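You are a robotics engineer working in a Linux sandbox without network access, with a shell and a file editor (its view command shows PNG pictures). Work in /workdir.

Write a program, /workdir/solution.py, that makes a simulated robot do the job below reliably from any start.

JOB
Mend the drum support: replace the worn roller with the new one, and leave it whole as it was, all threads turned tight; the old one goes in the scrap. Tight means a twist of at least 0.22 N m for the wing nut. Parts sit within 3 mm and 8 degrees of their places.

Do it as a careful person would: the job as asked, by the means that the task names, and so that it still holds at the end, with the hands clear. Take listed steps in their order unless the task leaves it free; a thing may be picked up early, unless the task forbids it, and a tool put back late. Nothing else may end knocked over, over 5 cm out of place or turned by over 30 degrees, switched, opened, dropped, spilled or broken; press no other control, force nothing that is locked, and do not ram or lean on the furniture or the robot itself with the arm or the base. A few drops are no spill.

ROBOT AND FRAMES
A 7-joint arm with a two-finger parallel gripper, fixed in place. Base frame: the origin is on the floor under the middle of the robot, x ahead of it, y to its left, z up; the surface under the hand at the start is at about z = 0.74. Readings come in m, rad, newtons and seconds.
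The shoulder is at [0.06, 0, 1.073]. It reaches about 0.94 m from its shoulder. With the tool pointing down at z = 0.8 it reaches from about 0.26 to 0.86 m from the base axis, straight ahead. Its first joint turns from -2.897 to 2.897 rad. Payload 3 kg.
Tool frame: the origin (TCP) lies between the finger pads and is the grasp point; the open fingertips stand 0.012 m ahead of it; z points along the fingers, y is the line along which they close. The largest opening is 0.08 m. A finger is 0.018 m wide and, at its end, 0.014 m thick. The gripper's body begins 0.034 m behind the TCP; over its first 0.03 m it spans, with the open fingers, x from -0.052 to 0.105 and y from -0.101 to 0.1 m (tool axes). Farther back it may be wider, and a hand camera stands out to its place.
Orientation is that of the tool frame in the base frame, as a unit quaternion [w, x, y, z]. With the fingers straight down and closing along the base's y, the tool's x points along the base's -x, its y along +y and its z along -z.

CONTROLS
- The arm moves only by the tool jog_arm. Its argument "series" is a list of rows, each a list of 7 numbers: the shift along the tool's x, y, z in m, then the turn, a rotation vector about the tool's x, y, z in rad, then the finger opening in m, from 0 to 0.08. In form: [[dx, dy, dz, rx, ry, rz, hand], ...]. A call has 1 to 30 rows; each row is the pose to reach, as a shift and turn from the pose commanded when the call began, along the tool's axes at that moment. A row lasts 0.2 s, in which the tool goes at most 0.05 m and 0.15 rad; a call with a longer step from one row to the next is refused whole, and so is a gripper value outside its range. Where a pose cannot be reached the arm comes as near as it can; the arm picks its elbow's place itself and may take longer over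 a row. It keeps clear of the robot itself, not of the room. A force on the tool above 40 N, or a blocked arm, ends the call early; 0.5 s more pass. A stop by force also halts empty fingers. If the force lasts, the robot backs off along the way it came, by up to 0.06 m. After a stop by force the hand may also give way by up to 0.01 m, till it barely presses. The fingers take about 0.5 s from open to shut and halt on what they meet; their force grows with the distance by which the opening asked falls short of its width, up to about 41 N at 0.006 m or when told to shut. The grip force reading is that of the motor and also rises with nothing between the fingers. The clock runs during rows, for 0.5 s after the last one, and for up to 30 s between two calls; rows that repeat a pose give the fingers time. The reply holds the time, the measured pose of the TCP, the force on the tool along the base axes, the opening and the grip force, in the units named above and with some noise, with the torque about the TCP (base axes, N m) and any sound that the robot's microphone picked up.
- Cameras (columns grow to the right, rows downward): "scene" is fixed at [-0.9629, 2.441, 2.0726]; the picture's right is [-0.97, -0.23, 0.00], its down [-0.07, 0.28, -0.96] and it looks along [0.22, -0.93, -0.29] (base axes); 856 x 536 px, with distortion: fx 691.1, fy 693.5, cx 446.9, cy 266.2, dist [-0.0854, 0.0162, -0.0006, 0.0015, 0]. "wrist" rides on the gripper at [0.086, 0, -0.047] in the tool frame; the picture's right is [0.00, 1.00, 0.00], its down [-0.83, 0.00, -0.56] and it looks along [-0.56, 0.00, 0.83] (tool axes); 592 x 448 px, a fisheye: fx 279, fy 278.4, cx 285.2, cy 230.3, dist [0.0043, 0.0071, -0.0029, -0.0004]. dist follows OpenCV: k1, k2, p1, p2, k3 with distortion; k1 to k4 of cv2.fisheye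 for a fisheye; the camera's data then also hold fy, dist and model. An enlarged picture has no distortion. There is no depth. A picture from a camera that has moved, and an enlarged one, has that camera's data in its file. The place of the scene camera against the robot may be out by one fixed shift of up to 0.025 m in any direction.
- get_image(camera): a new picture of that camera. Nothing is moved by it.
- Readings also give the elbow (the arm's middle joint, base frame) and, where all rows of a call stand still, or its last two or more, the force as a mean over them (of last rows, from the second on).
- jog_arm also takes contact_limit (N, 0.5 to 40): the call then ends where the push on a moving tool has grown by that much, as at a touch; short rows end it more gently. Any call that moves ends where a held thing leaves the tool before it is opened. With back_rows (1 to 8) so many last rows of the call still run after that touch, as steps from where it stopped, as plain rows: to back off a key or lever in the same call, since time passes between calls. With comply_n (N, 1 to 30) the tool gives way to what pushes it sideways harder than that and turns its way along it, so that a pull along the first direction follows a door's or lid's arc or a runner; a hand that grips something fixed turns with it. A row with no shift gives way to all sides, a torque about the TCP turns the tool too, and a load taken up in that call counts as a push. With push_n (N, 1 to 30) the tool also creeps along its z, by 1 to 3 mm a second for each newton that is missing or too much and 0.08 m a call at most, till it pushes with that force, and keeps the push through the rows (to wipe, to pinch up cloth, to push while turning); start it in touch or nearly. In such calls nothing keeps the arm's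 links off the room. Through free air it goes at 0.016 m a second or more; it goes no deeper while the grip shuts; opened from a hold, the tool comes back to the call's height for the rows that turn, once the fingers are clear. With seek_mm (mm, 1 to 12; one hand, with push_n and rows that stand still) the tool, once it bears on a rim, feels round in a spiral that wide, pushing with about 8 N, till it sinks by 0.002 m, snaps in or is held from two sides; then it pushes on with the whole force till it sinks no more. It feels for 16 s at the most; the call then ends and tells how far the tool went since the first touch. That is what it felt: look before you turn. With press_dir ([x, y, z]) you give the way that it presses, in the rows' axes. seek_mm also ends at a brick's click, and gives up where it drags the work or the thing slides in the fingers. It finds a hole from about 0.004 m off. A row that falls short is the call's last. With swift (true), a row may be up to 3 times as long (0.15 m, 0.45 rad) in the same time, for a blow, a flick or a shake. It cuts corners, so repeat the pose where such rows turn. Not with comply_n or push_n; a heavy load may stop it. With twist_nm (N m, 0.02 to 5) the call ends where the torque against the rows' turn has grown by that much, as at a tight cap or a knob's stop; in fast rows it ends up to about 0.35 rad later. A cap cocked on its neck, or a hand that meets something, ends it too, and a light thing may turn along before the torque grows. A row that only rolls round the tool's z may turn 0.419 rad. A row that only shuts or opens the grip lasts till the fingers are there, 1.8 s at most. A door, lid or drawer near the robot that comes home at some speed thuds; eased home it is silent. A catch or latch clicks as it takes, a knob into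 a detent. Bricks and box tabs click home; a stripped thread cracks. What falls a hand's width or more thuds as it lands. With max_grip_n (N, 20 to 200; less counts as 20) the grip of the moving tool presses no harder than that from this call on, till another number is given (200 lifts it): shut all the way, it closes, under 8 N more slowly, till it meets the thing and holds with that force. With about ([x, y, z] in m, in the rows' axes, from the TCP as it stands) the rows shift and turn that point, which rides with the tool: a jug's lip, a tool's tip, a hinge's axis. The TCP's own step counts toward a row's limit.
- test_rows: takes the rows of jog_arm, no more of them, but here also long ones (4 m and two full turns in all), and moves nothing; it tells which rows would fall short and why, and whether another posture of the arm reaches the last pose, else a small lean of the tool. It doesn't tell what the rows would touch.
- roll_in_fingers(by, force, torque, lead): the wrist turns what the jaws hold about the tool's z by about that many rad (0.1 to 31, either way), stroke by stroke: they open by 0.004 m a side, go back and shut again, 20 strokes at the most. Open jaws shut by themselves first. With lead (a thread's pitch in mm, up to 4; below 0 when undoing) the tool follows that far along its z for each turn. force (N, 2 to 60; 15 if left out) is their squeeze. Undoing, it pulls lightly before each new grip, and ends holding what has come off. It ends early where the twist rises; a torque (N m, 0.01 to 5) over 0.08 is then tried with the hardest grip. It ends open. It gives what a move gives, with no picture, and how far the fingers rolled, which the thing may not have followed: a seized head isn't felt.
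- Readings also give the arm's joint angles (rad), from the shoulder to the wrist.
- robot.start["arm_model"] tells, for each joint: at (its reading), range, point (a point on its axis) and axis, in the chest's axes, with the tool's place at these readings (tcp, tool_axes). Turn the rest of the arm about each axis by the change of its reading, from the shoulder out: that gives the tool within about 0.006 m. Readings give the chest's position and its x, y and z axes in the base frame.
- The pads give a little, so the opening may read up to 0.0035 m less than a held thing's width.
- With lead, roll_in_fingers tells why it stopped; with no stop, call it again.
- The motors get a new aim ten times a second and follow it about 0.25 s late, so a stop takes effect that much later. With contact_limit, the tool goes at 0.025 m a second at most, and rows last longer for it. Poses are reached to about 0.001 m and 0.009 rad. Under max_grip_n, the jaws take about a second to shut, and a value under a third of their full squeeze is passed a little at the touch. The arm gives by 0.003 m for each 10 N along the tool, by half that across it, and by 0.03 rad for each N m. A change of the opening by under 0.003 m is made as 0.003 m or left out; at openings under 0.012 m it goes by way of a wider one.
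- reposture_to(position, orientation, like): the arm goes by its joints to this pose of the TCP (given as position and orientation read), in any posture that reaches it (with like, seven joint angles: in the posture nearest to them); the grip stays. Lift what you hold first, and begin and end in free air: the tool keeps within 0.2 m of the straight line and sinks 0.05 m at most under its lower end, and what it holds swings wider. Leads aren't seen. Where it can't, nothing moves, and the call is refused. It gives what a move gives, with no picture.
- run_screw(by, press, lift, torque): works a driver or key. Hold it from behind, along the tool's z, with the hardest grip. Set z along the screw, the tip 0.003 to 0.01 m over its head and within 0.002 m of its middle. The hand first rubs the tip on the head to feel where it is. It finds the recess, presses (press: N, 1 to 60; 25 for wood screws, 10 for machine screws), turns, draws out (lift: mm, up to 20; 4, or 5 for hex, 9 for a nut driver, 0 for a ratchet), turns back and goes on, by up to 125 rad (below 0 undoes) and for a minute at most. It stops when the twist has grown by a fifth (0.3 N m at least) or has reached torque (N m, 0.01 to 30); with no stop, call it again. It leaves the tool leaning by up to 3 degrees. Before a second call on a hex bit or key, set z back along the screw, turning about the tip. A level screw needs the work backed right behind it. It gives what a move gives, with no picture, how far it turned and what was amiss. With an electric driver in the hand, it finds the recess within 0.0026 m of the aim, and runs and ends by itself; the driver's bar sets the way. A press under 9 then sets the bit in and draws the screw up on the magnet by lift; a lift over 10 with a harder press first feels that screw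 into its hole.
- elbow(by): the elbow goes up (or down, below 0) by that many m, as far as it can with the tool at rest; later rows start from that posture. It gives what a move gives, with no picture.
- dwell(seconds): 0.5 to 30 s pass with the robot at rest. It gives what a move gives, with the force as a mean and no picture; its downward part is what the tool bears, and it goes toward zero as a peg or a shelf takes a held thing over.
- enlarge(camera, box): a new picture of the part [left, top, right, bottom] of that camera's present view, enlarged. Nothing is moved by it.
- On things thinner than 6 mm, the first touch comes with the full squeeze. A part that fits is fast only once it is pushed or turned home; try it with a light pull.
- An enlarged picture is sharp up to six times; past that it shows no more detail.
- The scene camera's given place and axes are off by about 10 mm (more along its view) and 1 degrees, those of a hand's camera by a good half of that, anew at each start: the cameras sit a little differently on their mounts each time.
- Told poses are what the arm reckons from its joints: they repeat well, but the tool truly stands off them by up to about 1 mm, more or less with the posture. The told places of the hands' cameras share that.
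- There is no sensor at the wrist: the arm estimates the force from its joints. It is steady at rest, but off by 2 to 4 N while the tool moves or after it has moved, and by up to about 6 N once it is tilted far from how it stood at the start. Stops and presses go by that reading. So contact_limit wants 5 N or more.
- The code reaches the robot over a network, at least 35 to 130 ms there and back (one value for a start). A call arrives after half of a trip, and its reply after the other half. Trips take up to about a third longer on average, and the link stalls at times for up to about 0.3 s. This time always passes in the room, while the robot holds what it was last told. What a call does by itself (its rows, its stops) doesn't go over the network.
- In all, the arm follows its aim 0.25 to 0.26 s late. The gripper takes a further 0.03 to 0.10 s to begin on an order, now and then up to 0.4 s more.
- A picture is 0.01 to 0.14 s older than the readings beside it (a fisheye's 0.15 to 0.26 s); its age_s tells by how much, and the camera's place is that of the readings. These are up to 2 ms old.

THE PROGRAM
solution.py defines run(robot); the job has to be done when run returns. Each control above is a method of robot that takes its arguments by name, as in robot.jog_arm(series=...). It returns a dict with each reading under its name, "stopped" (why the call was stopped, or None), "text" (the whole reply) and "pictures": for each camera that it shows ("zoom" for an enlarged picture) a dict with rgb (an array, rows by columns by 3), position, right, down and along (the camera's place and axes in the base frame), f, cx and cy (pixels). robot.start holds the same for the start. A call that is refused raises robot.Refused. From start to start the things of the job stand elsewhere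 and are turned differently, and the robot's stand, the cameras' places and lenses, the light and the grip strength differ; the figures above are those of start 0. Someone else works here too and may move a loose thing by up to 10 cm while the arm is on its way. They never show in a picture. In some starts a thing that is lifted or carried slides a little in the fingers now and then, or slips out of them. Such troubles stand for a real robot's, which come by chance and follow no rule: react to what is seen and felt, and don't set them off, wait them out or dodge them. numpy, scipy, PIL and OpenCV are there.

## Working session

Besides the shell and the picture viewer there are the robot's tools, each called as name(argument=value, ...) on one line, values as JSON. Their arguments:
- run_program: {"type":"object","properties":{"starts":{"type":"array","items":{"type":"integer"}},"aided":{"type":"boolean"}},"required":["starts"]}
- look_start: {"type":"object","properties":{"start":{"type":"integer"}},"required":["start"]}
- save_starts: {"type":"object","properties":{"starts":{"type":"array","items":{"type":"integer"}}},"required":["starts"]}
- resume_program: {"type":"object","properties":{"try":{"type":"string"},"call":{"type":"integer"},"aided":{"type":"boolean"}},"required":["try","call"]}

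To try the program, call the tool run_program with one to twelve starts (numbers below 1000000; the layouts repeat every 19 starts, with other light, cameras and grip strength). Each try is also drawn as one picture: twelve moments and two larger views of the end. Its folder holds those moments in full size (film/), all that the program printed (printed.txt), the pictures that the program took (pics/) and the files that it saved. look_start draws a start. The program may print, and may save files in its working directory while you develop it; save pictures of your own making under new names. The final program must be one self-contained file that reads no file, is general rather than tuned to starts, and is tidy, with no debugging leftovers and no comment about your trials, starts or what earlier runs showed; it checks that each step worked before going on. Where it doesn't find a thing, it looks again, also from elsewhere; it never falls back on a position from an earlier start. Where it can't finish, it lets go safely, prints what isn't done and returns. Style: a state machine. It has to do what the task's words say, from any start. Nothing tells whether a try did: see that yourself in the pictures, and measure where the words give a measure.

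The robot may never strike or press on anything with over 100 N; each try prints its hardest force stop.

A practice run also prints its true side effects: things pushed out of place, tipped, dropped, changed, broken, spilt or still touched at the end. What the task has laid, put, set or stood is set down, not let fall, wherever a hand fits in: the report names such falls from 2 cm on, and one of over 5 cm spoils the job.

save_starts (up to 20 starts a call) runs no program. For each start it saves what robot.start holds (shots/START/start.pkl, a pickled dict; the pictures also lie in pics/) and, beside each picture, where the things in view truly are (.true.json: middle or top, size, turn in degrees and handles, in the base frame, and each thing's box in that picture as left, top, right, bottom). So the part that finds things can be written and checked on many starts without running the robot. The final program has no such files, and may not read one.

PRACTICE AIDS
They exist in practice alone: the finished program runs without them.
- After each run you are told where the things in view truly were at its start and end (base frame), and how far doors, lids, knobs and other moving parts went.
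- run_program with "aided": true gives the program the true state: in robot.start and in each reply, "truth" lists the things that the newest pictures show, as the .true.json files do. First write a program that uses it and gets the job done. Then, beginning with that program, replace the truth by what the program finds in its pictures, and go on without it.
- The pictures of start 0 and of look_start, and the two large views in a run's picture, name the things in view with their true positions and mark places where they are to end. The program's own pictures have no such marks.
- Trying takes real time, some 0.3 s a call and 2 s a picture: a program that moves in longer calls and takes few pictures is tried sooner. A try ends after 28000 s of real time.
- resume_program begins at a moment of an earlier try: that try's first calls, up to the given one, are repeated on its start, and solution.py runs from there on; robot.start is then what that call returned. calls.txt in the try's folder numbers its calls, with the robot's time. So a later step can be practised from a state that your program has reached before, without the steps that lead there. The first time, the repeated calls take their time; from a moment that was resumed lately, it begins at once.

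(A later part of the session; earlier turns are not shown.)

```bash
cd /workdir; cat src/3_view.py src/4_arm.py
```

```text
# ---------------------------------------------------------------- pictures

class View:
    """A picture of the hand camera; error is the camera's true pose in its told one."""

    def __init__(self, picture, error):
        self.rgb = picture["rgb"]
        self.told = np.eye(4)
        self.told[:3] = np.column_stack([picture[k] for k in ("right", "down", "along", "position")])
        self.error = error
        self.fingers = []
        self.focal = np.array([picture["f"], picture.get("fy", picture["f"])])
        self.centre = np.array([picture["cx"], picture["cy"]])
        self.dist = picture["dist"] if picture.get("model") == "fisheye" else None
        self.smooth = cv2.GaussianBlur(np.sqrt(self.rgb.astype(np.float32) + 8), (0, 0), 0.9)
        steps = np.linalg.norm(np.diff(self.smooth[::4], axis=1), axis=2)
        self.grain = max(0.012, float(np.percentile(steps[steps > 0], 40)))
        self.usable = np.zeros(self.rgb.shape[:2], np.uint8)
        self.usable[3:-4, 3:-4] = 1
        if self.dist is not None:
            pixels = np.dstack(np.indices(self.usable.shape)[::-1])
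            self.usable[np.linalg.norm(pixels - self.centre, axis=2) > self.usable.shape[1] / 2.08] = 0

    @property
    def eye(self):
        return (self.told @ self.error)[:3, 3]

    def project(self, points):
        p = apply(inv(self.told @ self.error), points)
        if self.dist is None:
            return p[..., :2] / np.maximum(p[..., 2:], 1e-4) * self.focal + self.centre
        radius = np.linalg.norm(p[..., :2], axis=-1, keepdims=True) + 1e-12
        angle = np.arctan2(radius, p[..., 2:])
        bent = angle * (1 + sum(k * angle ** (2 * i + 2) for i, k in enumerate(self.dist)))
        return p[..., :2] * bent / radius * self.focal + self.centre

    def shows(self, pixels):
        columns, rows = np.moveaxis(pixels.clip(0, np.array(self.usable.shape[::-1]) - 1).round().astype(int), -1, 0)
        return self.usable[rows, columns] > 0

    def ignore(self, known):
        """Leaves out the edges that these known shapes account for."""
        for shape, T in known:
            shown = self.edges(shape, T, known)
            ends = shape.points[shown, None] + shape.tangents[shown, None] * [[-MM], [MM]]
            width = round(2.2 * self.scale(apply(T, shape.middle)))
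            cv2.polylines(self.usable, np.int32(self.project(apply(T, ends)).clip(-1e4, 1e4).round()), False, 0, width)

    def scale(self, point):
        """Pixels to the mm at this point."""
        return self.focal[0] * MM / np.linalg.norm(point - self.eye)

    def edges(self, shape, T, others):
        """Indices of the edge points of a shape at T that neither the fingers nor the others hide."""
        shown = shape.outline(apply(inv(T), self.eye))
        rest = [(other, where) for other, where in others + self.fingers if where is not T]
        return shown[~hidden(apply(T, shape.points[shown]), self.eye, rest)]


def sample(image, pixels):
    pixels = np.float32(pixels).clip(-1e4, 1e4)
    return cv2.remap(image, pixels[..., 0], pixels[..., 1], cv2.INTER_LINEAR, borderMode=cv2.BORDER_REPLICATE)


def grid(centre, axis):
    """Points of a level square round the centre, by x and y."""
    return np.stack(np.meshgrid(axis, axis, [0.0], indexing="ij"), -1)[:, :, 0] + centre


def edge_maps(view, points, cell, count=12):
    """For each of count directions, how much more of an edge runs that way than others at the points."""
    pixels = view.project(points)
    along_x, along_y = np.gradient(sample(view.smooth, pixels), axis=(0, 1))
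    slope = along_x + 1j * along_y
    faint = 3 * view.grain * min(1.5, view.scale(points.mean((0, 1))) * cell / MM)
    field = (slope ** 2).sum(2) / ((abs(slope) ** 2).sum(2) + faint ** 2) * view.shows(pixels)
    maps = np.float32([np.maximum(0, -(field * np.exp(-2j * math.pi * k / count)).real) ** 2 for k in range(count)])
    maps = np.array([cv2.GaussianBlur(m, (0, 0), 1.3) for m in maps])
    return np.pad(maps - maps.mean(0), ((0, 0), (1, 1), (1, 1)))


def search(view, group, starts, radius, cell, others=()):
    """Slides a group of (shape, pose) pairs about level from each start pose.

    Returns the poses at which its edges match those of the picture, the best first. Edges that
    run alike count for less, so that straight lines do not pass for the shape.
    """
    centre, eye = starts[0][:3, 3], view.eye
    half = radius + 1.5 * max(shape.radius for shape, _ in group) + 0.01
    maps = edge_maps(view, grid(centre, np.arange(-half, half, cell / 2)), cell / 2)
    shifts = np.arange(-round(radius / cell), round(radius / cell) + 1) * cell

    def cast(points):
        stretch = (eye[2] - centre[2]) / (eye[2] - points[:, 2:])
        return eye[:2] + (points[:, :2] - eye[:2]) * stretch - centre[:2] + half, stretch

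    peaks = []
    for start in starts:
        placed = [(shape, start @ T) for shape, T in group]
        shown = [(shape, T, view.edges(shape, T, placed + list(others))) for shape, T in placed]
        points = np.vstack([apply(T, shape.points[i]) for shape, T, i in shown])
        tangents = np.vstack([shape.tangents[i] @ T[:3, :3].T for shape, T, i in shown])
        if len(points) < 20:
            continue
        every = slice(None, None, max(1, len(points) // 120))
        spots, stretch = cast(points[every])
        way = cast(points[every] + tangents[every] * MM)[0] - spots
        bins = np.round(np.arctan2(way[:, 1], way[:, 0]) / math.pi * len(maps)).astype(int) % len(maps)
        rows, columns = (np.round((spots[:, [k]] + stretch * shifts) * 2 / cell + 1).astype(int)
                         .clip(0, maps.shape[1] - 1) for k in (0, 1))
        counts = np.bincount(bins, minlength=len(maps))
        weights = (counts + np.roll(counts, 1) + np.roll(counts, -1))[bins] ** -0.7
        score = sum(maps[k][r][:, c] * float(w) for k, r, c, w in zip(bins, rows, columns, weights / weights.sum()))
        for i, j in np.argwhere((score == cv2.dilate(score, np.ones((9, 9)))) & (score > 0.5 * score.max())):
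            peaks.append((score[i, j], shifted(start, (shifts[i], shifts[j], 0))))
    return sorted(peaks, key=lambda peak: -peak[0])


def find_edges(view, pixels, normals, reach):
    """Offsets (px) and strengths of the picture's edges across each model edge, the best three."""
    steps = np.arange(-math.ceil(reach) - 2, math.ceil(reach) + 2.5, 0.5)
    lines = pixels[:, None] + normals[:, None] * steps[None, :, None]
    side = normals[:, None, ::-1] * [1.5, -1.5]
    before, on, after = (sample(view.smooth, lines + k * side) for k in (-1, 0, 1))
    profile = (before + on + after) / 3
    across = np.linalg.norm(profile[:, 2:] - profile[:, :-2], axis=2)
    along = np.linalg.norm(after - before, axis=2)[:, 2:-2] / 3
    left, middle, right = across[:, :-2], across[:, 1:-1], across[:, 2:]
    peak = (middle > left) & (middle >= right) & (middle > 2.2 * along) & (middle > 2.5 * view.grain)
    offsets = steps[2:-2] + 0.25 * (left - right) / np.minimum(left - 2 * middle + right, -1e-6) * peak
    strength = np.where(peak, middle / (middle + 6 * view.grain), 0)
    best = np.argsort(-strength * np.exp(-0.5 * (offsets / reach) ** 2), axis=1)[:, :3]
    return np.take_along_axis(offsets, best, 1), np.take_along_axis(strength, best, 1)


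def share_found(hit, normals):
    """The share of the edge points that were hit; less if those that run one way were mostly missed."""
    angles = np.arange(0, 180, 15) * DEG
    facing = (normals @ [np.cos(angles), np.sin(angles)]) ** 2
    return min(hit.sum() / max(70, len(hit)), 0.2 + (hit @ facing / np.maximum(15, facing.sum(0))).min())


def fit(views, layout, spread, others=(), reaches=(2.5, 1.5, 0.8, 0.5)):
    """Fits parameters so that the edges of shapes fall on those of the pictures.

    layout(x) gives the (shape, pose) pairs to fit, and may set the views' camera error. spread is
    what is expected of each parameter and reaches (mm) are the search widths of the rounds.
    Returns the parameters and, for each view, the share of the edges that were found.
    """
    spread = np.asarray(spread, float)
    x = np.zeros(len(spread))
    for reach in reaches:
        matches = []
        targets = layout(x)
        for (number, view), (slot, (shape, T)) in itertools.product(enumerate(views), enumerate(targets)):
            shown = view.edges(shape, T, targets + list(others))
            points, scale = apply(T, shape.points[shown]), view.scale(apply(T, shape.middle))
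            pixels = view.project(points)
            ahead = view.project(points + shape.tangents[shown] @ T[:3, :3].T * 0.1 * MM) - pixels
            keep = view.shows(pixels) & (np.linalg.norm(ahead, axis=1) > 0.03 * scale)
            if keep.sum() > 15:
                normals = unit(ahead[keep])[:, ::-1] * [1, -1]
                offsets, strength = find_edges(view, pixels[keep], normals, max(2.0, reach * scale))
                found = (pixels[keep] * normals).sum(1)[:, None] + offsets
                matches.append((view, slot, shape.points[shown[keep]], normals, found, strength,
                                np.full(len(found), scale), np.full(len(found), number)))
        if not matches:
            return x, np.zeros(len(views))

        def across(x):
            placed = layout(x)
            return np.concatenate([(view.project(apply(placed[slot][1], points)) * normals).sum(1)
                                   for view, slot, points, normals, *_ in matches])

        normals, found, strength, scale, numbers = (np.concatenate([m[k] for m in matches]) for k in range(3, 8))
        start, at, scale = x, across(x), scale[:, None]
        slope = np.column_stack([(across(x + 1e-3 * step) - at) * 1e3 for step in np.diag(spread)]) / scale
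        for width in np.linspace(0.7, 0.35, 6) * reach:
            miss = (found - at[:, None]) / scale - (slope @ ((x - start) / spread))[:, None]
            pull = strength * np.exp(-0.5 * (miss / np.maximum(width, 0.6 / scale)) ** 2)
            pull = pull / np.maximum(pull.sum(1, keepdims=True), 1)
            weight, stiffness = pull.sum(1), 4 * width ** 2
            normal = slope.T @ (slope * weight[:, None]) + stiffness * np.eye(len(x))
            x = x + spread * np.linalg.solve(normal, slope.T @ (pull * miss).sum(1) - stiffness * x / spread)
    hit = ((abs(miss) < np.maximum(0.35, 1.0 / scale)) & (strength > 0)).any(1)
    return x, np.array([share_found(hit[numbers == k], normals[numbers == k]) for k in range(len(views))])


ROUGH = [8 * MM] * 3 + [4 * DEG] * 3
LOOSE = [3 * MM] * 3 + [6 * DEG] * 3
STANDING = [3 * MM, 3 * MM, 0.1 * MM, 0.1 * DEG, 0.1 * DEG, 6 * DEG]


def refine(views, group, T, spread, others=(), reaches=(2.5, 1.5, 0.8, 0.5)):
    """The pose near T at which a group fits the views, and the least share of its edges found."""
    def moved(x):
        return shifted(turned(T, x[3:]), x[:3])

    x, shares = fit(views, lambda x: [(shape, moved(x) @ where) for shape, where in group], spread, others, reaches)
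    return moved(x), shares.min()


def polish(views, group, T, share, others):
    """Refines a doubtful pose again from ones turned a little each way, while that fits better."""
    middle = apply(group[0][1], group[0][0].middle)
    for _ in range(3):
        starts = [T @ pose(middle, turn) @ pose(-middle) for turn in np.vstack([np.eye(3), -np.eye(3)]) * 11 * DEG]
        best, most = max((refine(views, group, start, LOOSE, others) for start in starts), key=lambda f: f[1])
        if most < share + 0.01:
            break
        T, share = best, most
    return T, share


# ---------------------------------------------------------------- arm and camera

SHOULDER = np.array([0.06, 0.0, 1.073])
DOWN = pose(turn=(0, math.pi, 0))
FINGERTIPS = 0.012
WIDEST = 0.08
EMPTY = 0.001
WRIST_RANGE = (-108 * DEG, 198 * DEG)
CLEAR_HEIGHT = TABLE + 0.11
STIFFNESS = 2100.0  # N/m, along the tool


class Mishap(Exception):
    """A step has gone wrong; it is tried again after a new look."""


class GiveUp(Exception):
    """The job cannot be finished."""


def bearing(point):
    return math.atan2(point[1] - SHOULDER[1], point[0] - SHOULDER[0])


def tool_pose(position, heading, pitch=0.0):
    """Fingers down, with the camera behind them on this heading; a pitch above zero raises the camera."""
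    return flat(position, heading) @ DOWN @ pose(turn=(0, pitch, 0))


def backed(tool, distance):
    return tool @ pose(-distance * UP)


def lean_and_heading(tool):
    """The tool's lean from straight down, and its heading counted within the wrist's range."""
    lean = swing(-UP, tool[:3, 2])
    middle = bearing(tool[:3, 3]) + 45 * DEG
    return lean, middle + wrap(yaw_of(pose(turn=-lean) @ tool @ DOWN) - middle)


def wrist_turn(tool):
    return lean_and_heading(tool)[1] - bearing(tool[:3, 3])


def reachable(tool):
    wrist = tool[:3, 3] - 0.21 * tool[:3, 2] - SHOULDER
    outward = tool[:2, 2] @ unit(wrist[:2])
    return (np.linalg.norm(wrist[:2]) > 0.24 and np.linalg.norm(wrist) < 0.79
            and outward < 1.2 * apart(tool[:3, 3], SHOULDER) - 0.2 and WRIST_RANGE[0] < wrist_turn(tool) < WRIST_RANGE[1])


class Arm:
    """Moves the tool to poses in the base frame, keeping track of the pose last commanded."""

    def __init__(self, robot):
        self.robot = robot
        self.read(robot.start)
        self.aim = self.pose
        self.opening = WIDEST
        self.holding = False
        self.idle_force = self.force

    def read(self, reply):
        w, x, y, z = reply["orientation"]
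        self.pose = pose(reply["position"], Rotation.from_quat([x, y, z, w]).as_rotvec())
        self.gap = reply["finger_gap"]
        self.force = np.array(reply["force"])
        self.twist = reply["wrist_torque"][2]
        self.shoulder_roll = reply["joint angles"][2]
        self.text = reply["text"]

    @property
    def push(self):
        """How much harder the tool bears down than it did in free air."""
        return self.force[2] - self.idle_force[2]

    def jog(self, path, **options):
        """One call through these poses; tells whether it ran without a stop."""
        rows, turn = [], np.zeros(3)
        for T in path:
            step = inv(self.aim) @ T
            before, turn = turn, rotvec(step)
            if turn @ before < -4:
                turn = turn - 2 * math.pi * unit(turn)
            rows.append([float(value) for value in (*step[:3, 3], *turn, self.opening)])
        reply = self.robot.jog_arm(series=rows, **options)
        self.read(reply)
        as_told = not (reply["stopped"] or "out of reach" in self.text or "push_n" in options)
        self.aim = path[-1] if as_told else self.pose
        if self.holding and self.gap < EMPTY:
            self.holding = False
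            raise Mishap("it has slipped out of the fingers")
        if reply["stopped"] and not options:
            raise Mishap("the arm has met something")
        return not reply["stopped"]

    def move(self, goal, step=0.04, turn_step=0.14, **options):
        """Straight to the goal; tells whether it got there without a stop."""
        (lean, heading), (last_lean, last_heading) = lean_and_heading(self.aim), lean_and_heading(goal)
        start, way = self.aim[:3, 3], goal[:3, 3] - self.aim[:3, 3]
        turn = np.linalg.norm(last_lean - lean) + abs(last_heading - heading)
        count = math.ceil(max(np.linalg.norm(way) / step, turn / turn_step) - 1e-3)
        path = [pose(start + way * share, lean + (last_lean - lean) * share)
                @ tool_pose((0, 0, 0), heading + (last_heading - heading) * share)
                for share in np.linspace(0, 1, count + 1)[1:]]
        return all(self.jog(path[k:k + 24], **options) for k in range(0, count, 24))

    def travel(self, goal, height=CLEAR_HEIGHT):
        """Up, over at no less than this height, and down; slowly with something in the fingers."""
        step = 0.015 if self.holding else 0.04
        self.move(at_height(self.aim, max(height, self.aim[2, 3])), step)
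        if abs(self.shoulder_roll) > 1.4 and not self.holding:
            self.untwist()
        self.move(at_height(goal, max(height, goal[2, 3])), step)
        self.aim = self.pose if self.miss(self.aim) > 1 * MM else self.aim
        self.move(goal, step)

    def untwist(self):
        """Brings a shoulder that has crept round back to its plain posture, high above the table."""
        heading = bearing(self.aim[:3, 3])
        ready = tool_pose(SHOULDER + 0.45 * spun(heading)[:3, 0], heading)
        self.move(ready)
        x, y, z, w = Rotation.from_matrix(ready[:3, :3]).as_quat().tolist()
        with contextlib.suppress(self.robot.Refused):
            self.read(self.robot.reposture_to(position=ready[:3, 3].tolist(), orientation=[w, x, y, z],
                                              like=[heading, -0.1, 0, 2.1, 0, 1.1, 0]))
        self.aim = self.pose

    def miss(self, goal):
        return np.linalg.norm(self.pose[:3, 3] - goal[:3, 3]) + 0.1 * np.linalg.norm(rotvec(inv(self.pose) @ goal))

    def settle(self, goal):
        """Goes to a near goal in free air and corrects what is left."""
        self.move(goal, step=0.01)
        if self.miss(goal) > 1.2 * MM:
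            self.aim = self.pose
            self.move(goal, step=0.01)
        self.idle_force = self.force

    def lower(self, goal):
        """Gently to the goal, or till the tool touches something; tells how far above it that is."""
        for _ in range(4):
            before = self.pose[2, 3]
            if self.move(goal, step=1.6 * MM, contact_limit=6) or before - self.pose[2, 3] < 0.7 * MM:
                break
        return self.pose[2, 3] - goal[2, 3]

    def press(self, newtons, **options):
        self.jog([self.aim] * 12, push_n=newtons, **options)

    def ease(self):
        """Takes the push off whatever the tool bears on."""
        for _ in range(3):
            if self.push < 4:
                break
            self.jog([shifted(self.aim, UP * min(0.012, (self.push - 1) / STIFFNESS))])
        self.aim = self.pose

    def set_fingers(self, opening):
        self.opening, self.holding = opening, False
        self.jog([self.aim])

    def shut_fingers(self):
        """Shuts the fingers slowly, and once more if the first touch has stopped them."""
        self.opening = 0
        if not self.jog([self.aim], max_grip_n=100):
            self.jog([self.aim])

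    def roll(self, heading, turn_step=0.4, **options):
        """Turns the upright tool on the spot; tells whether it got there without a stop."""
        return self.move(tool_pose(self.aim[:3, 3], heading), turn_step=turn_step, **options)

    def comes_up(self):
        """Whether the gripped thing follows a light pull."""
        start, height = self.aim, self.pose[2, 3]
        self.move(shifted(start, 4 * MM * UP))
        if self.pose[2, 3] - height > 2.5 * MM:
            return True
        self.move(start)
        return False

    def resisting_twist(self):
        """The twist on the gripped thing: the reading, less that with the fingers open for a moment."""
        twists = []
        for _ in range(4):
            self.jog([self.aim] * 2)
            twists.append(self.twist)
        self.set_fingers(self.gap + 0.01)
        idle = self.twist
        self.shut_fingers()
        return np.mean(twists) - idle


class Camera:
    """The hand camera; error is its true pose in the told one, once that has been measured."""

    def __init__(self, arm):
        self.arm = arm
        self.error = np.eye(4)
        self.lens = View(arm.robot.start["pictures"]["wrist"], self.error)
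        self.mount = inv(arm.pose) @ self.lens.told

    def take(self, target=None, radius=None):
        """A picture once the arm is at rest, enlarged round the target if a radius is given."""
        arm = self.arm
        time.sleep(0.5)
        if radius is None:
            reply = arm.robot.get_image(camera="wrist")
        else:
            self.lens.told, self.lens.error = arm.pose @ self.mount, self.error
            size = np.array(self.lens.rgb.shape[1::-1])
            middle = self.lens.project(target).clip(30, size - 30)
            half = max(50, radius / MM * self.lens.scale(target))
            corners = np.array([middle - half, middle + half]).clip(0, size)
            reply = arm.robot.enlarge(camera="wrist", box=[int(c) for c in corners.ravel()])
        view = View(reply["pictures"]["wrist" if radius is None else "zoom"], self.error)
        arm.pose = view.told @ inv(self.mount)
        view.fingers = [(hand(round(arm.gap / MM)), arm.pose)]
        return view

    def stand(self, target, turn, height, back):
        """The tool pose with the camera this high over the target and this far before it, or as near as it gets."""
        tool = tool_pose(target + height * UP, bearing(target) + turn)
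        tool = shifted(tool, back * tool[:3, 0] - tool[:3, :3] @ self.mount[:3, 3])
        tool = at_height(tool, max(tool[2, 3], CLEAR_HEIGHT))
        out, way = apart(tool[:3, 3], SHOULDER), flat((0, 0, 0), bearing(tool[:3, 3]))[:3, 0]
        farthest = math.sqrt(0.77 ** 2 - (tool[2, 3] + 0.21 - SHOULDER[2]) ** 2)
        return shifted(tool, way * (np.clip(out, 0.28, farthest) - out))


def covered(view, points, shapes):
    """Which points of a grid lie behind or just beside the shapes."""
    behind = hidden(points.reshape(-1, 3), view.eye, shapes).reshape(points.shape[:2])
    return cv2.dilate(np.uint8(behind), np.ones((5, 5))) > 0


def changes(before, after, centre, known):
    """(strength, place) of the spots in which two views from one place differ, apart from known shapes."""
    points = grid(centre, np.arange(-0.5, 0.5, 0.002))
    pictures = [np.log(sample(view.smooth, view.project(points))) for view in (before, after)]
    details = [picture - cv2.GaussianBlur(picture, (0, 0), 5) for picture in pictures]
    around = np.ones((3, 3))
    change = sum(np.maximum(0, np.maximum(a - cv2.dilate(b, around), cv2.erode(b, around) - a))
                 for a, b in (details, details[::-1])).max(2)
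    change *= after.shows(after.project(points)) & ~covered(after, points, known + before.fingers + after.fingers)
    change = cv2.GaussianBlur(change, (0, 0), 3)
    peaks = (change == cv2.dilate(change, np.ones((31, 31)))) & (change > 0.08)
    return list(zip(change[peaks], points[peaks]))


class TableMap:
    """How far each place is from anything on the table but the known things; below zero within it."""

    CELL = 0.004
    HALF = 0.5

    def __init__(self, view, plate, known):
        self.centre = plate[:3, 3]
        points = grid(self.centre, np.arange(-self.HALF, self.HALF, self.CELL))
        pixels = view.project(points)
        colour = cv2.GaussianBlur(sample(view.smooth, pixels), (0, 0), 1)
        colour /= colour.sum(2, keepdims=True)
        before_plate = (abs(apply(inv(plate), points)[..., :2] - (-0.11, 0)) < (0.05, 0.15)).all(2)
        bare = np.linalg.norm(colour - np.median(colour[before_plate], 0), axis=2) < 0.01
        taken = ~(bare & view.shows(pixels) | covered(view, points, known))
        taken = cv2.morphologyEx(np.uint8(taken), cv2.MORPH_OPEN, np.ones((3, 3)))
        self.cells = self.CELL * (cv2.distanceTransform(1 - taken, cv2.DIST_L2, 5)
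                                  - cv2.distanceTransform(taken, cv2.DIST_L2, 5))

    def room(self, points):
        index = np.round((points - self.centre + self.HALF) / self.CELL).astype(int).clip(0, len(self.cells) - 1)
        return self.cells[index[..., 0], index[..., 1]]

    def overlap(self, bodies):
        """How far the bodies may reach down into unknown things, which are taken to rise from their borders."""
        points = np.vstack([apply(T, shape.points[::3]) for shape, T in bodies])
        tops = np.interp(-self.room(points), (0, 0.015, 0.17), (0, 0.06, 0.3))
        return max(0.0, (TABLE + tops - points[:, 2]).max())
```

```bash
cd /workdir; cat src/5_scene.py
```

```text
# ---------------------------------------------------------------- what is where

SUPPORT = [(PLATE, np.eye(4))] + [(shape, at @ SEATS[shape]) for at in STATIONS for shape in (ROLLER, BRACE)]
STACK = [(POSTS, np.eye(4)), (ROLLER, SEATS[ROLLER]), (BRACE, SEATS[BRACE])]
STACK_LEVELS = [0.012, 0.024, 0.036, 0.045, 0.053, 0.062]
MEASURING_LOOKS = [(0, 0.17, 0.07), (90, 0.15, 0.03), (90, 0.11, 0.13), (0, 0.11, 0.13), (-90, 0.15, 0.03),
                   (-90, 0.11, 0.11)]


def distinct(peaks, count):
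    """The first poses of a search that differ from each other."""
    poses = []
    for _, T in peaks:
        if all(np.linalg.norm(T[:3, 3] - other[:3, 3]) > 0.008 or (T[:3, :3] * other[:3, :3]).sum() < 2.8
               for other in poses):
            poses.append(T)
            if len(poses) == count:
                break
    return poses


def warmth(view, shape, T, others):
    """How much redder than green the picture is just within the edges of a shape."""
    points = np.vstack([shape.middle, shape.points[view.edges(shape, T, others)]])
    red, green, _ = sample(view.rgb, view.project(apply(T, 0.9 * points + 0.1 * shape.middle))[None])[0].T + 10.0
    return float(np.median((red - green) / (red + green)))


class Scene:
    """Finds the support and the loose things, and keeps what is known of them."""

    def __init__(self, camera):
        self.camera = camera
        self.worn, self.new = roller("worn roller", (0.07, 1)), roller("new roller", (-1, 0.07))
        self.clip, self.brace, self.nut, self.tray = clip(), brace(), wing_nut(), scrap_tray()
        self.things = [self.worn, self.new, self.clip, self.brace, self.nut, self.tray]
        self.plate = self.station = self.table = self.first_view = None
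        self.worn_side, self.neutral = 0, 0.0
        self.fixed = []

    def others(self, thing=None):
        """All known shapes but this thing's, with their poses."""
        return self.fixed + [(other.shape, other.pose) for other in self.things if not (other is thing or other.lost)]

    def look(self, target, turn, height, back, radius=None):
        tool = self.camera.stand(target, turn, height, back)
        if self.table is not None:
            tool = shifted(tool, self.table.overlap(hand_at(tool, WIDEST)) * UP)
        self.camera.arm.travel(tool)
        return self.camera.take(target, radius)

    def overlook(self, plate):
        return self.look(plate[:3, 3], 0, 0.38, 0.23)

    def find_support(self, heading):
        """Looks for the support on this heading, and for the side on which its roller is worn."""
        way = spun(heading)[:3, 0]
        self.camera.arm.travel(tool_pose(0.55 * way + 1.08 * UP, heading, -0.3))
        turns = [spun(yaw * DEG) for yaw in range(0, 360, 3)]
        starts = [shifted(T, 0.6 * way + TABLE * UP) for T in turns]
        for guess in distinct(search(self.camera.take(), SUPPORT, starts, 0.42, 0.005), 3):
            view = self.look(guess[:3, 3], 0, 0.36, 0.12)
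            for T in distinct(search(view, SUPPORT, [shifted(T, guess[:3, 3]) for T in turns], 0.2, 0.003), 1):
                view = self.camera.take(T[:3, 3], 0.18)
                T, share = refine([view], SUPPORT, T, ROUGH, (), (8, 6, 4, 2, 1))
                braces = [(BRACE, T @ at @ SEATS[BRACE]) for at in STATIONS]
                warm = [warmth(view, ROLLER, T @ at @ SEATS[ROLLER], braces) for at in STATIONS]
                if share > FAIR_SHARE and abs(warm[0] - warm[1]) > 0.04:
                    self.worn_side, self.neutral = int(np.argmax(warm)), min(warm)
                    self.station = flat(at_height(T, TABLE)[:3, 3], yaw_of(T)) @ STATIONS[self.worn_side]
                    return True
        return False

    def measure_station(self):
        """Measures the worn roller's station and the camera's mounting together, from several sides."""
        middle = np.array([0.015, 0, 0.05])
        rough = np.array([*apply(self.station, middle)[:2], 0, 0, 0])
        views, seen = [], []
        rows, values = [np.hstack([np.zeros((3, 2)), np.diag([0.3, 0.3, 0.1])])], [np.zeros(3)]
        for turn, height, back in MEASURING_LOOKS:
            target = np.array([*rough[:2], TABLE + middle[2]])
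            view = self.look(target, turn * DEG, height, back, 0.065)
            starts = [flat(target - view.told[:3, :3] @ rough[2:] + rise * UP, yaw_of(self.station) + yaw * DEG)
                      @ pose(-middle) for rise in (0, -0.008, 0.008, -0.018, 0.018) for yaw in (-3, 0, 3)]
            fits = [refine([view], STACK, T, ROUGH, (), (4, 2.5, 1.5, 0.8))
                    for T in distinct(search(view, STACK, starts, 0.03, MM), 4)]
            T, share = max(fits, key=lambda f: f[1], default=(None, 0))
            if share > GOOD_SHARE:
                views.append(view)
                seen.append(T)
                rows.append(np.hstack([np.eye(3)[:, :2], -view.told[:3, :3]]))
                values.append(apply(T, middle) - target[2] * UP)
                rough = np.linalg.lstsq(np.vstack(rows), np.concatenate(values), rcond=None)[0]
        if len(views) < 4:
            return False
        yaw = np.angle(sum(np.exp(1j * yaw_of(T)) for T in seen))

        def station(x):
            return flat(np.array([*rough[:2], TABLE]) + x[6:9], yaw + x[9]) @ pose(-middle * (1, 1, 0))

        def layout(x):
            for view in views:
                view.error = pose(rough[2:] + x[:3], x[3:6])
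            return [(shape, station(x) @ T) for shape, T in STACK]

        x, shares = fit(views, layout, [5 * MM] * 3 + [0.7 * DEG] * 3 + [5 * MM, 5 * MM, 0.3 * MM, 2 * DEG],
                        (), (3, 2.5, 1.5, 0.8, 0.5))
        if np.median(shares) < 0.45:
            return False
        self.camera.error, self.station = pose(rough[2:] + x[:3], x[3:6]), station(x)
        self.plate = self.station @ inv(STATIONS[self.worn_side])
        sound = self.plate @ STATIONS[1 - self.worn_side]
        self.fixed = [(PLATE, self.plate), (POSTS, self.station), (POSTS, sound)]
        self.fixed += [(shape, sound @ T) for shape, T in SEATS.items()]
        for part in (self.worn, self.clip, self.brace, self.nut):
            part.pose, part.lost = self.station @ SEATS[part.shape], False
        return True

    def map_table(self):
        view = self.overlook(self.plate)
        self.table = TableMap(view, self.plate, self.others())
        self.first_view = self.first_view or view
        return view

    def look_for(self, thing, *where):
        view = self.look(*where)
        if thing.lost:
            view.ignore(self.others(thing))
        return view

    def solids(self, thing):
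        """The other shapes that neither pass through the thing nor bear it."""
        return [(shape, T) for shape, T in self.others(thing) if shape not in (POSTS, PLATE, TRAY)]

    def plausible(self, thing, view, T):
        """Whether the thing's colour is right, and the place is near and not that of something else."""
        solids = self.solids(thing)
        return (thing.warmth[0] < warmth(view, thing.shape, T, self.others(thing)) - self.neutral < thing.warmth[1]
                and self.table.room(T[:3, 3]) > -thing.shape.radius - 0.01 and apart(T[:3, 3], SHOULDER) < 0.9
                and all(apart(T[:3, 3], where[:3, 3]) > 0.02 for shape, where in solids if shape is thing.shape)
                and clearance([(thing.shape, T)], solids) > -4 * MM)

    def borne(self, thing, T):
        """Whether the thing would rest on the table or on something known."""
        height = lowest(thing.shape, T) - TABLE
        return abs(height) < 4 * MM or height > 0 and clearance([(thing.shape, T)], self.others(thing)) < 3 * MM

    def matches(self, thing, view, starts, radius, cell, tries, spread=LOOSE, least=FAIR_SHARE):
        """(share, pose) of the places at which the thing fits the view, the best first."""
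        others = self.others(thing)
        peaks = search(view, thing.alone, starts, radius, cell, others if radius < 0.02 else ())[:3000]
        middles = np.array([apply(T, thing.shape.middle) for _, T in peaks]).reshape(-1, 3)
        in_sight = ~hidden(middles, view.eye, self.solids(thing))
        found = []
        for T in distinct(itertools.compress(peaks, in_sight), tries):
            T, share = refine([view], thing.alone, T, spread, others, (max(2.5, 2 * cell / MM), 2, 1.2, 0.6))
            if share > least and self.plausible(thing, view, T):
                found.append((share, T))
        return sorted(found, key=lambda f: -f[0])

    def confirm(self, thing, guess):
        """The share of the thing's edges found in two close looks near the guess, and its pose."""
        middle, radius = apply(guess, thing.shape.middle), thing.shape.radius + 0.025
        height = max(0.15, 2.2 * thing.shape.radius)
        turns = thing.yaws(thing.rests[0][1] * DEG) if tilt_of(guess) < 10 * DEG else (-0.15, 0, 0.15)
        starts = [turned(guess, yaw * UP) for yaw in turns]
        others = self.others(thing)
        views, best, most = [], None, 0
        for turn, back in ((0, 0.05), (90 * DEG, 0.08), (-90 * DEG, 0.08)):
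            view = self.look_for(thing, middle, turn, height * (0.85 if turn else 1), back, radius)
            for first, T in views:
                sight = unit(apply(T, thing.shape.middle) - first.eye)
                deeper = [shifted(T, sight * depth * MM) for depth in range(-18, 19, 3)]
                for T in distinct(search(view, thing.alone, deeper, 2 * MM, MM, others), 2):
                    T, share = refine([first, view], thing.alone, T, LOOSE, others, (3, 2, 1.2, 0.8, 0.5))
                    if 0.3 < share < 0.75 and tilt_of(T) > 3 * DEG:
                        T, share = polish([first, view], thing.alone, T, share, others)
                    if share > most and self.borne(thing, T):
                        best, most = T, share
            if most > thing.enough:
                break
            views += [(view, T) for _, T in self.matches(thing, view, starts, 0.015, MM, 5)[:1]]
            if turn and not views:
                break
        return most, best

    def look_round(self, thing, place, reach, turn=0.0):
        """Poses at which the thing may lie within reach of a place, on the table or up on the shaft."""
        view = self.look_for(thing, place, turn, 0.13 + reach, 0.04, reach + thing.shape.radius + 0.01)
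        found = self.matches(thing, view, thing.resting(place, [TABLE + 2 * MM], reach < 0.08), reach, MM, 30)
        shaft = self.station[:3, 3]
        if apart(place, shaft) < reach + 0.03:
            found += self.matches(thing, view, thing.resting(shaft, np.add(STACK_LEVELS, TABLE)), 0.05, MM, 30)
        return distinct(sorted(found, key=lambda f: -f[0]), 2)

    def sightings(self, thing):
        """Poses at which the thing may lie: where it was, where the table has changed, or anywhere."""
        if not thing.lost:
            yield thing.pose
        thing.lost = True
        view = self.map_table()
        last = self.station[:3, 3] if thing.pose is None else np.array([*thing.middle[:2], TABLE])
        if thing.pose is not None:
            loose = [(other.shape, other.pose) for other in self.things if not (other.lost or other is self.tray)]
            spots = changes(self.first_view, view, self.plate[:3, 3], loose)
            spots.sort(key=lambda spot: -spot[0] / (0.15 + apart(spot[1], last)))
            for place in [place for _, place in spots if self.table.room(place) > -0.04][:4]:
                yield from self.look_round(thing, place, 1.2 * thing.shape.radius)
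        yield from distinct(self.matches(thing, view, thing.resting(self.plate[:3, 3], [TABLE]), 0.45, 3 * MM, 40), 3)
        for turn in (0, 90 * DEG, -90 * DEG, 180 * DEG):
            yield from self.look_round(thing, last, 0.07, turn)
        places = grid(last, np.arange(-2, 3) * 0.16).reshape(-1, 3)
        for place in sorted(places, key=lambda place: apart(place, last)):
            if self.table.room(place) > -0.02 and 0.25 < apart(place, SHOULDER) < 0.85:
                yield from self.look_round(thing, place, 0.1, 70 * DEG)

    def locate(self, thing):
        """Finds the thing: at the first sure sighting, or else at the best of all."""
        best, most = None, FAIR_SHARE
        for guess in self.sightings(thing):
            share, T = self.confirm(thing, guess)
            if share > most:
                best, most = T, share
            if most > thing.enough:
                break
        if best is None:
            raise GiveUp(f"the {thing.name} cannot be found")
        searched = thing.lost
        self.note(thing, best)
        if searched:
            self.map_table()

    def note(self, thing, T):
        """Takes a measured pose over; a thing seen on its seat or flat on the table is put exactly there."""
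        if thing.pose is not None:
            T = thing.like(T, thing.pose)
        thing.pose, thing.lost = T, False
        if self.seated(thing):
            seat = self.station @ SEATS[thing.shape]
            thing.pose = seat if thing is self.brace else flat(seat[:3, 3], yaw_of(T))
        elif self.on_table(thing):
            thing.pose = at_height(levelled(T), TABLE)

    def seated(self, part):
        return (part.shape in SEATS and tilt_of(part.pose) < 6 * DEG
                and np.linalg.norm(part.pose[:3, 3] - (self.station @ SEATS[part.shape])[:3, 3]) < 2.8 * MM)

    def on_table(self, thing):
        return (tilt_of(thing.pose) < 6 * DEG and abs(thing.pose[2, 3] - TABLE) < 3 * MM
                and clearance([(thing.shape, shifted(thing.pose, -2 * MM * UP))], self.others(thing)) > 0)

    def in_tray(self, part):
        middle = apply(inv(self.tray.pose), part.middle)
        return abs(middle[:2]).max() < 0.05 and lowest(part.shape, part.pose) < TABLE + 0.008

    def on_stud(self, part):
        return apart(part.pose[:3, 3], self.station[:3, 3]) < 4 * MM and tilt_of(part.pose) < 12 * DEG

    def free_places(self, part):
        """Places on the bare table with room to stand a part, the handiest first."""
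        places = grid(self.station[:3, 3], np.arange(-0.4, 0.4, 0.02)).reshape(-1, 3)
        out = np.linalg.norm(places[:, :2] - SHOULDER[:2], axis=1)
        free = (self.table.room(places) > 0.07) & (out > 0.36) & (out < 0.72)
        for shape, T in self.others(part):
            free &= shape.distance(apply(inv(T), places + 2 * MM * UP)) > 0.07
        effort = np.linalg.norm(places - self.station[:3, 3], axis=1) + 0.5 * out
        return places[free][np.argsort(effort[free])]
```

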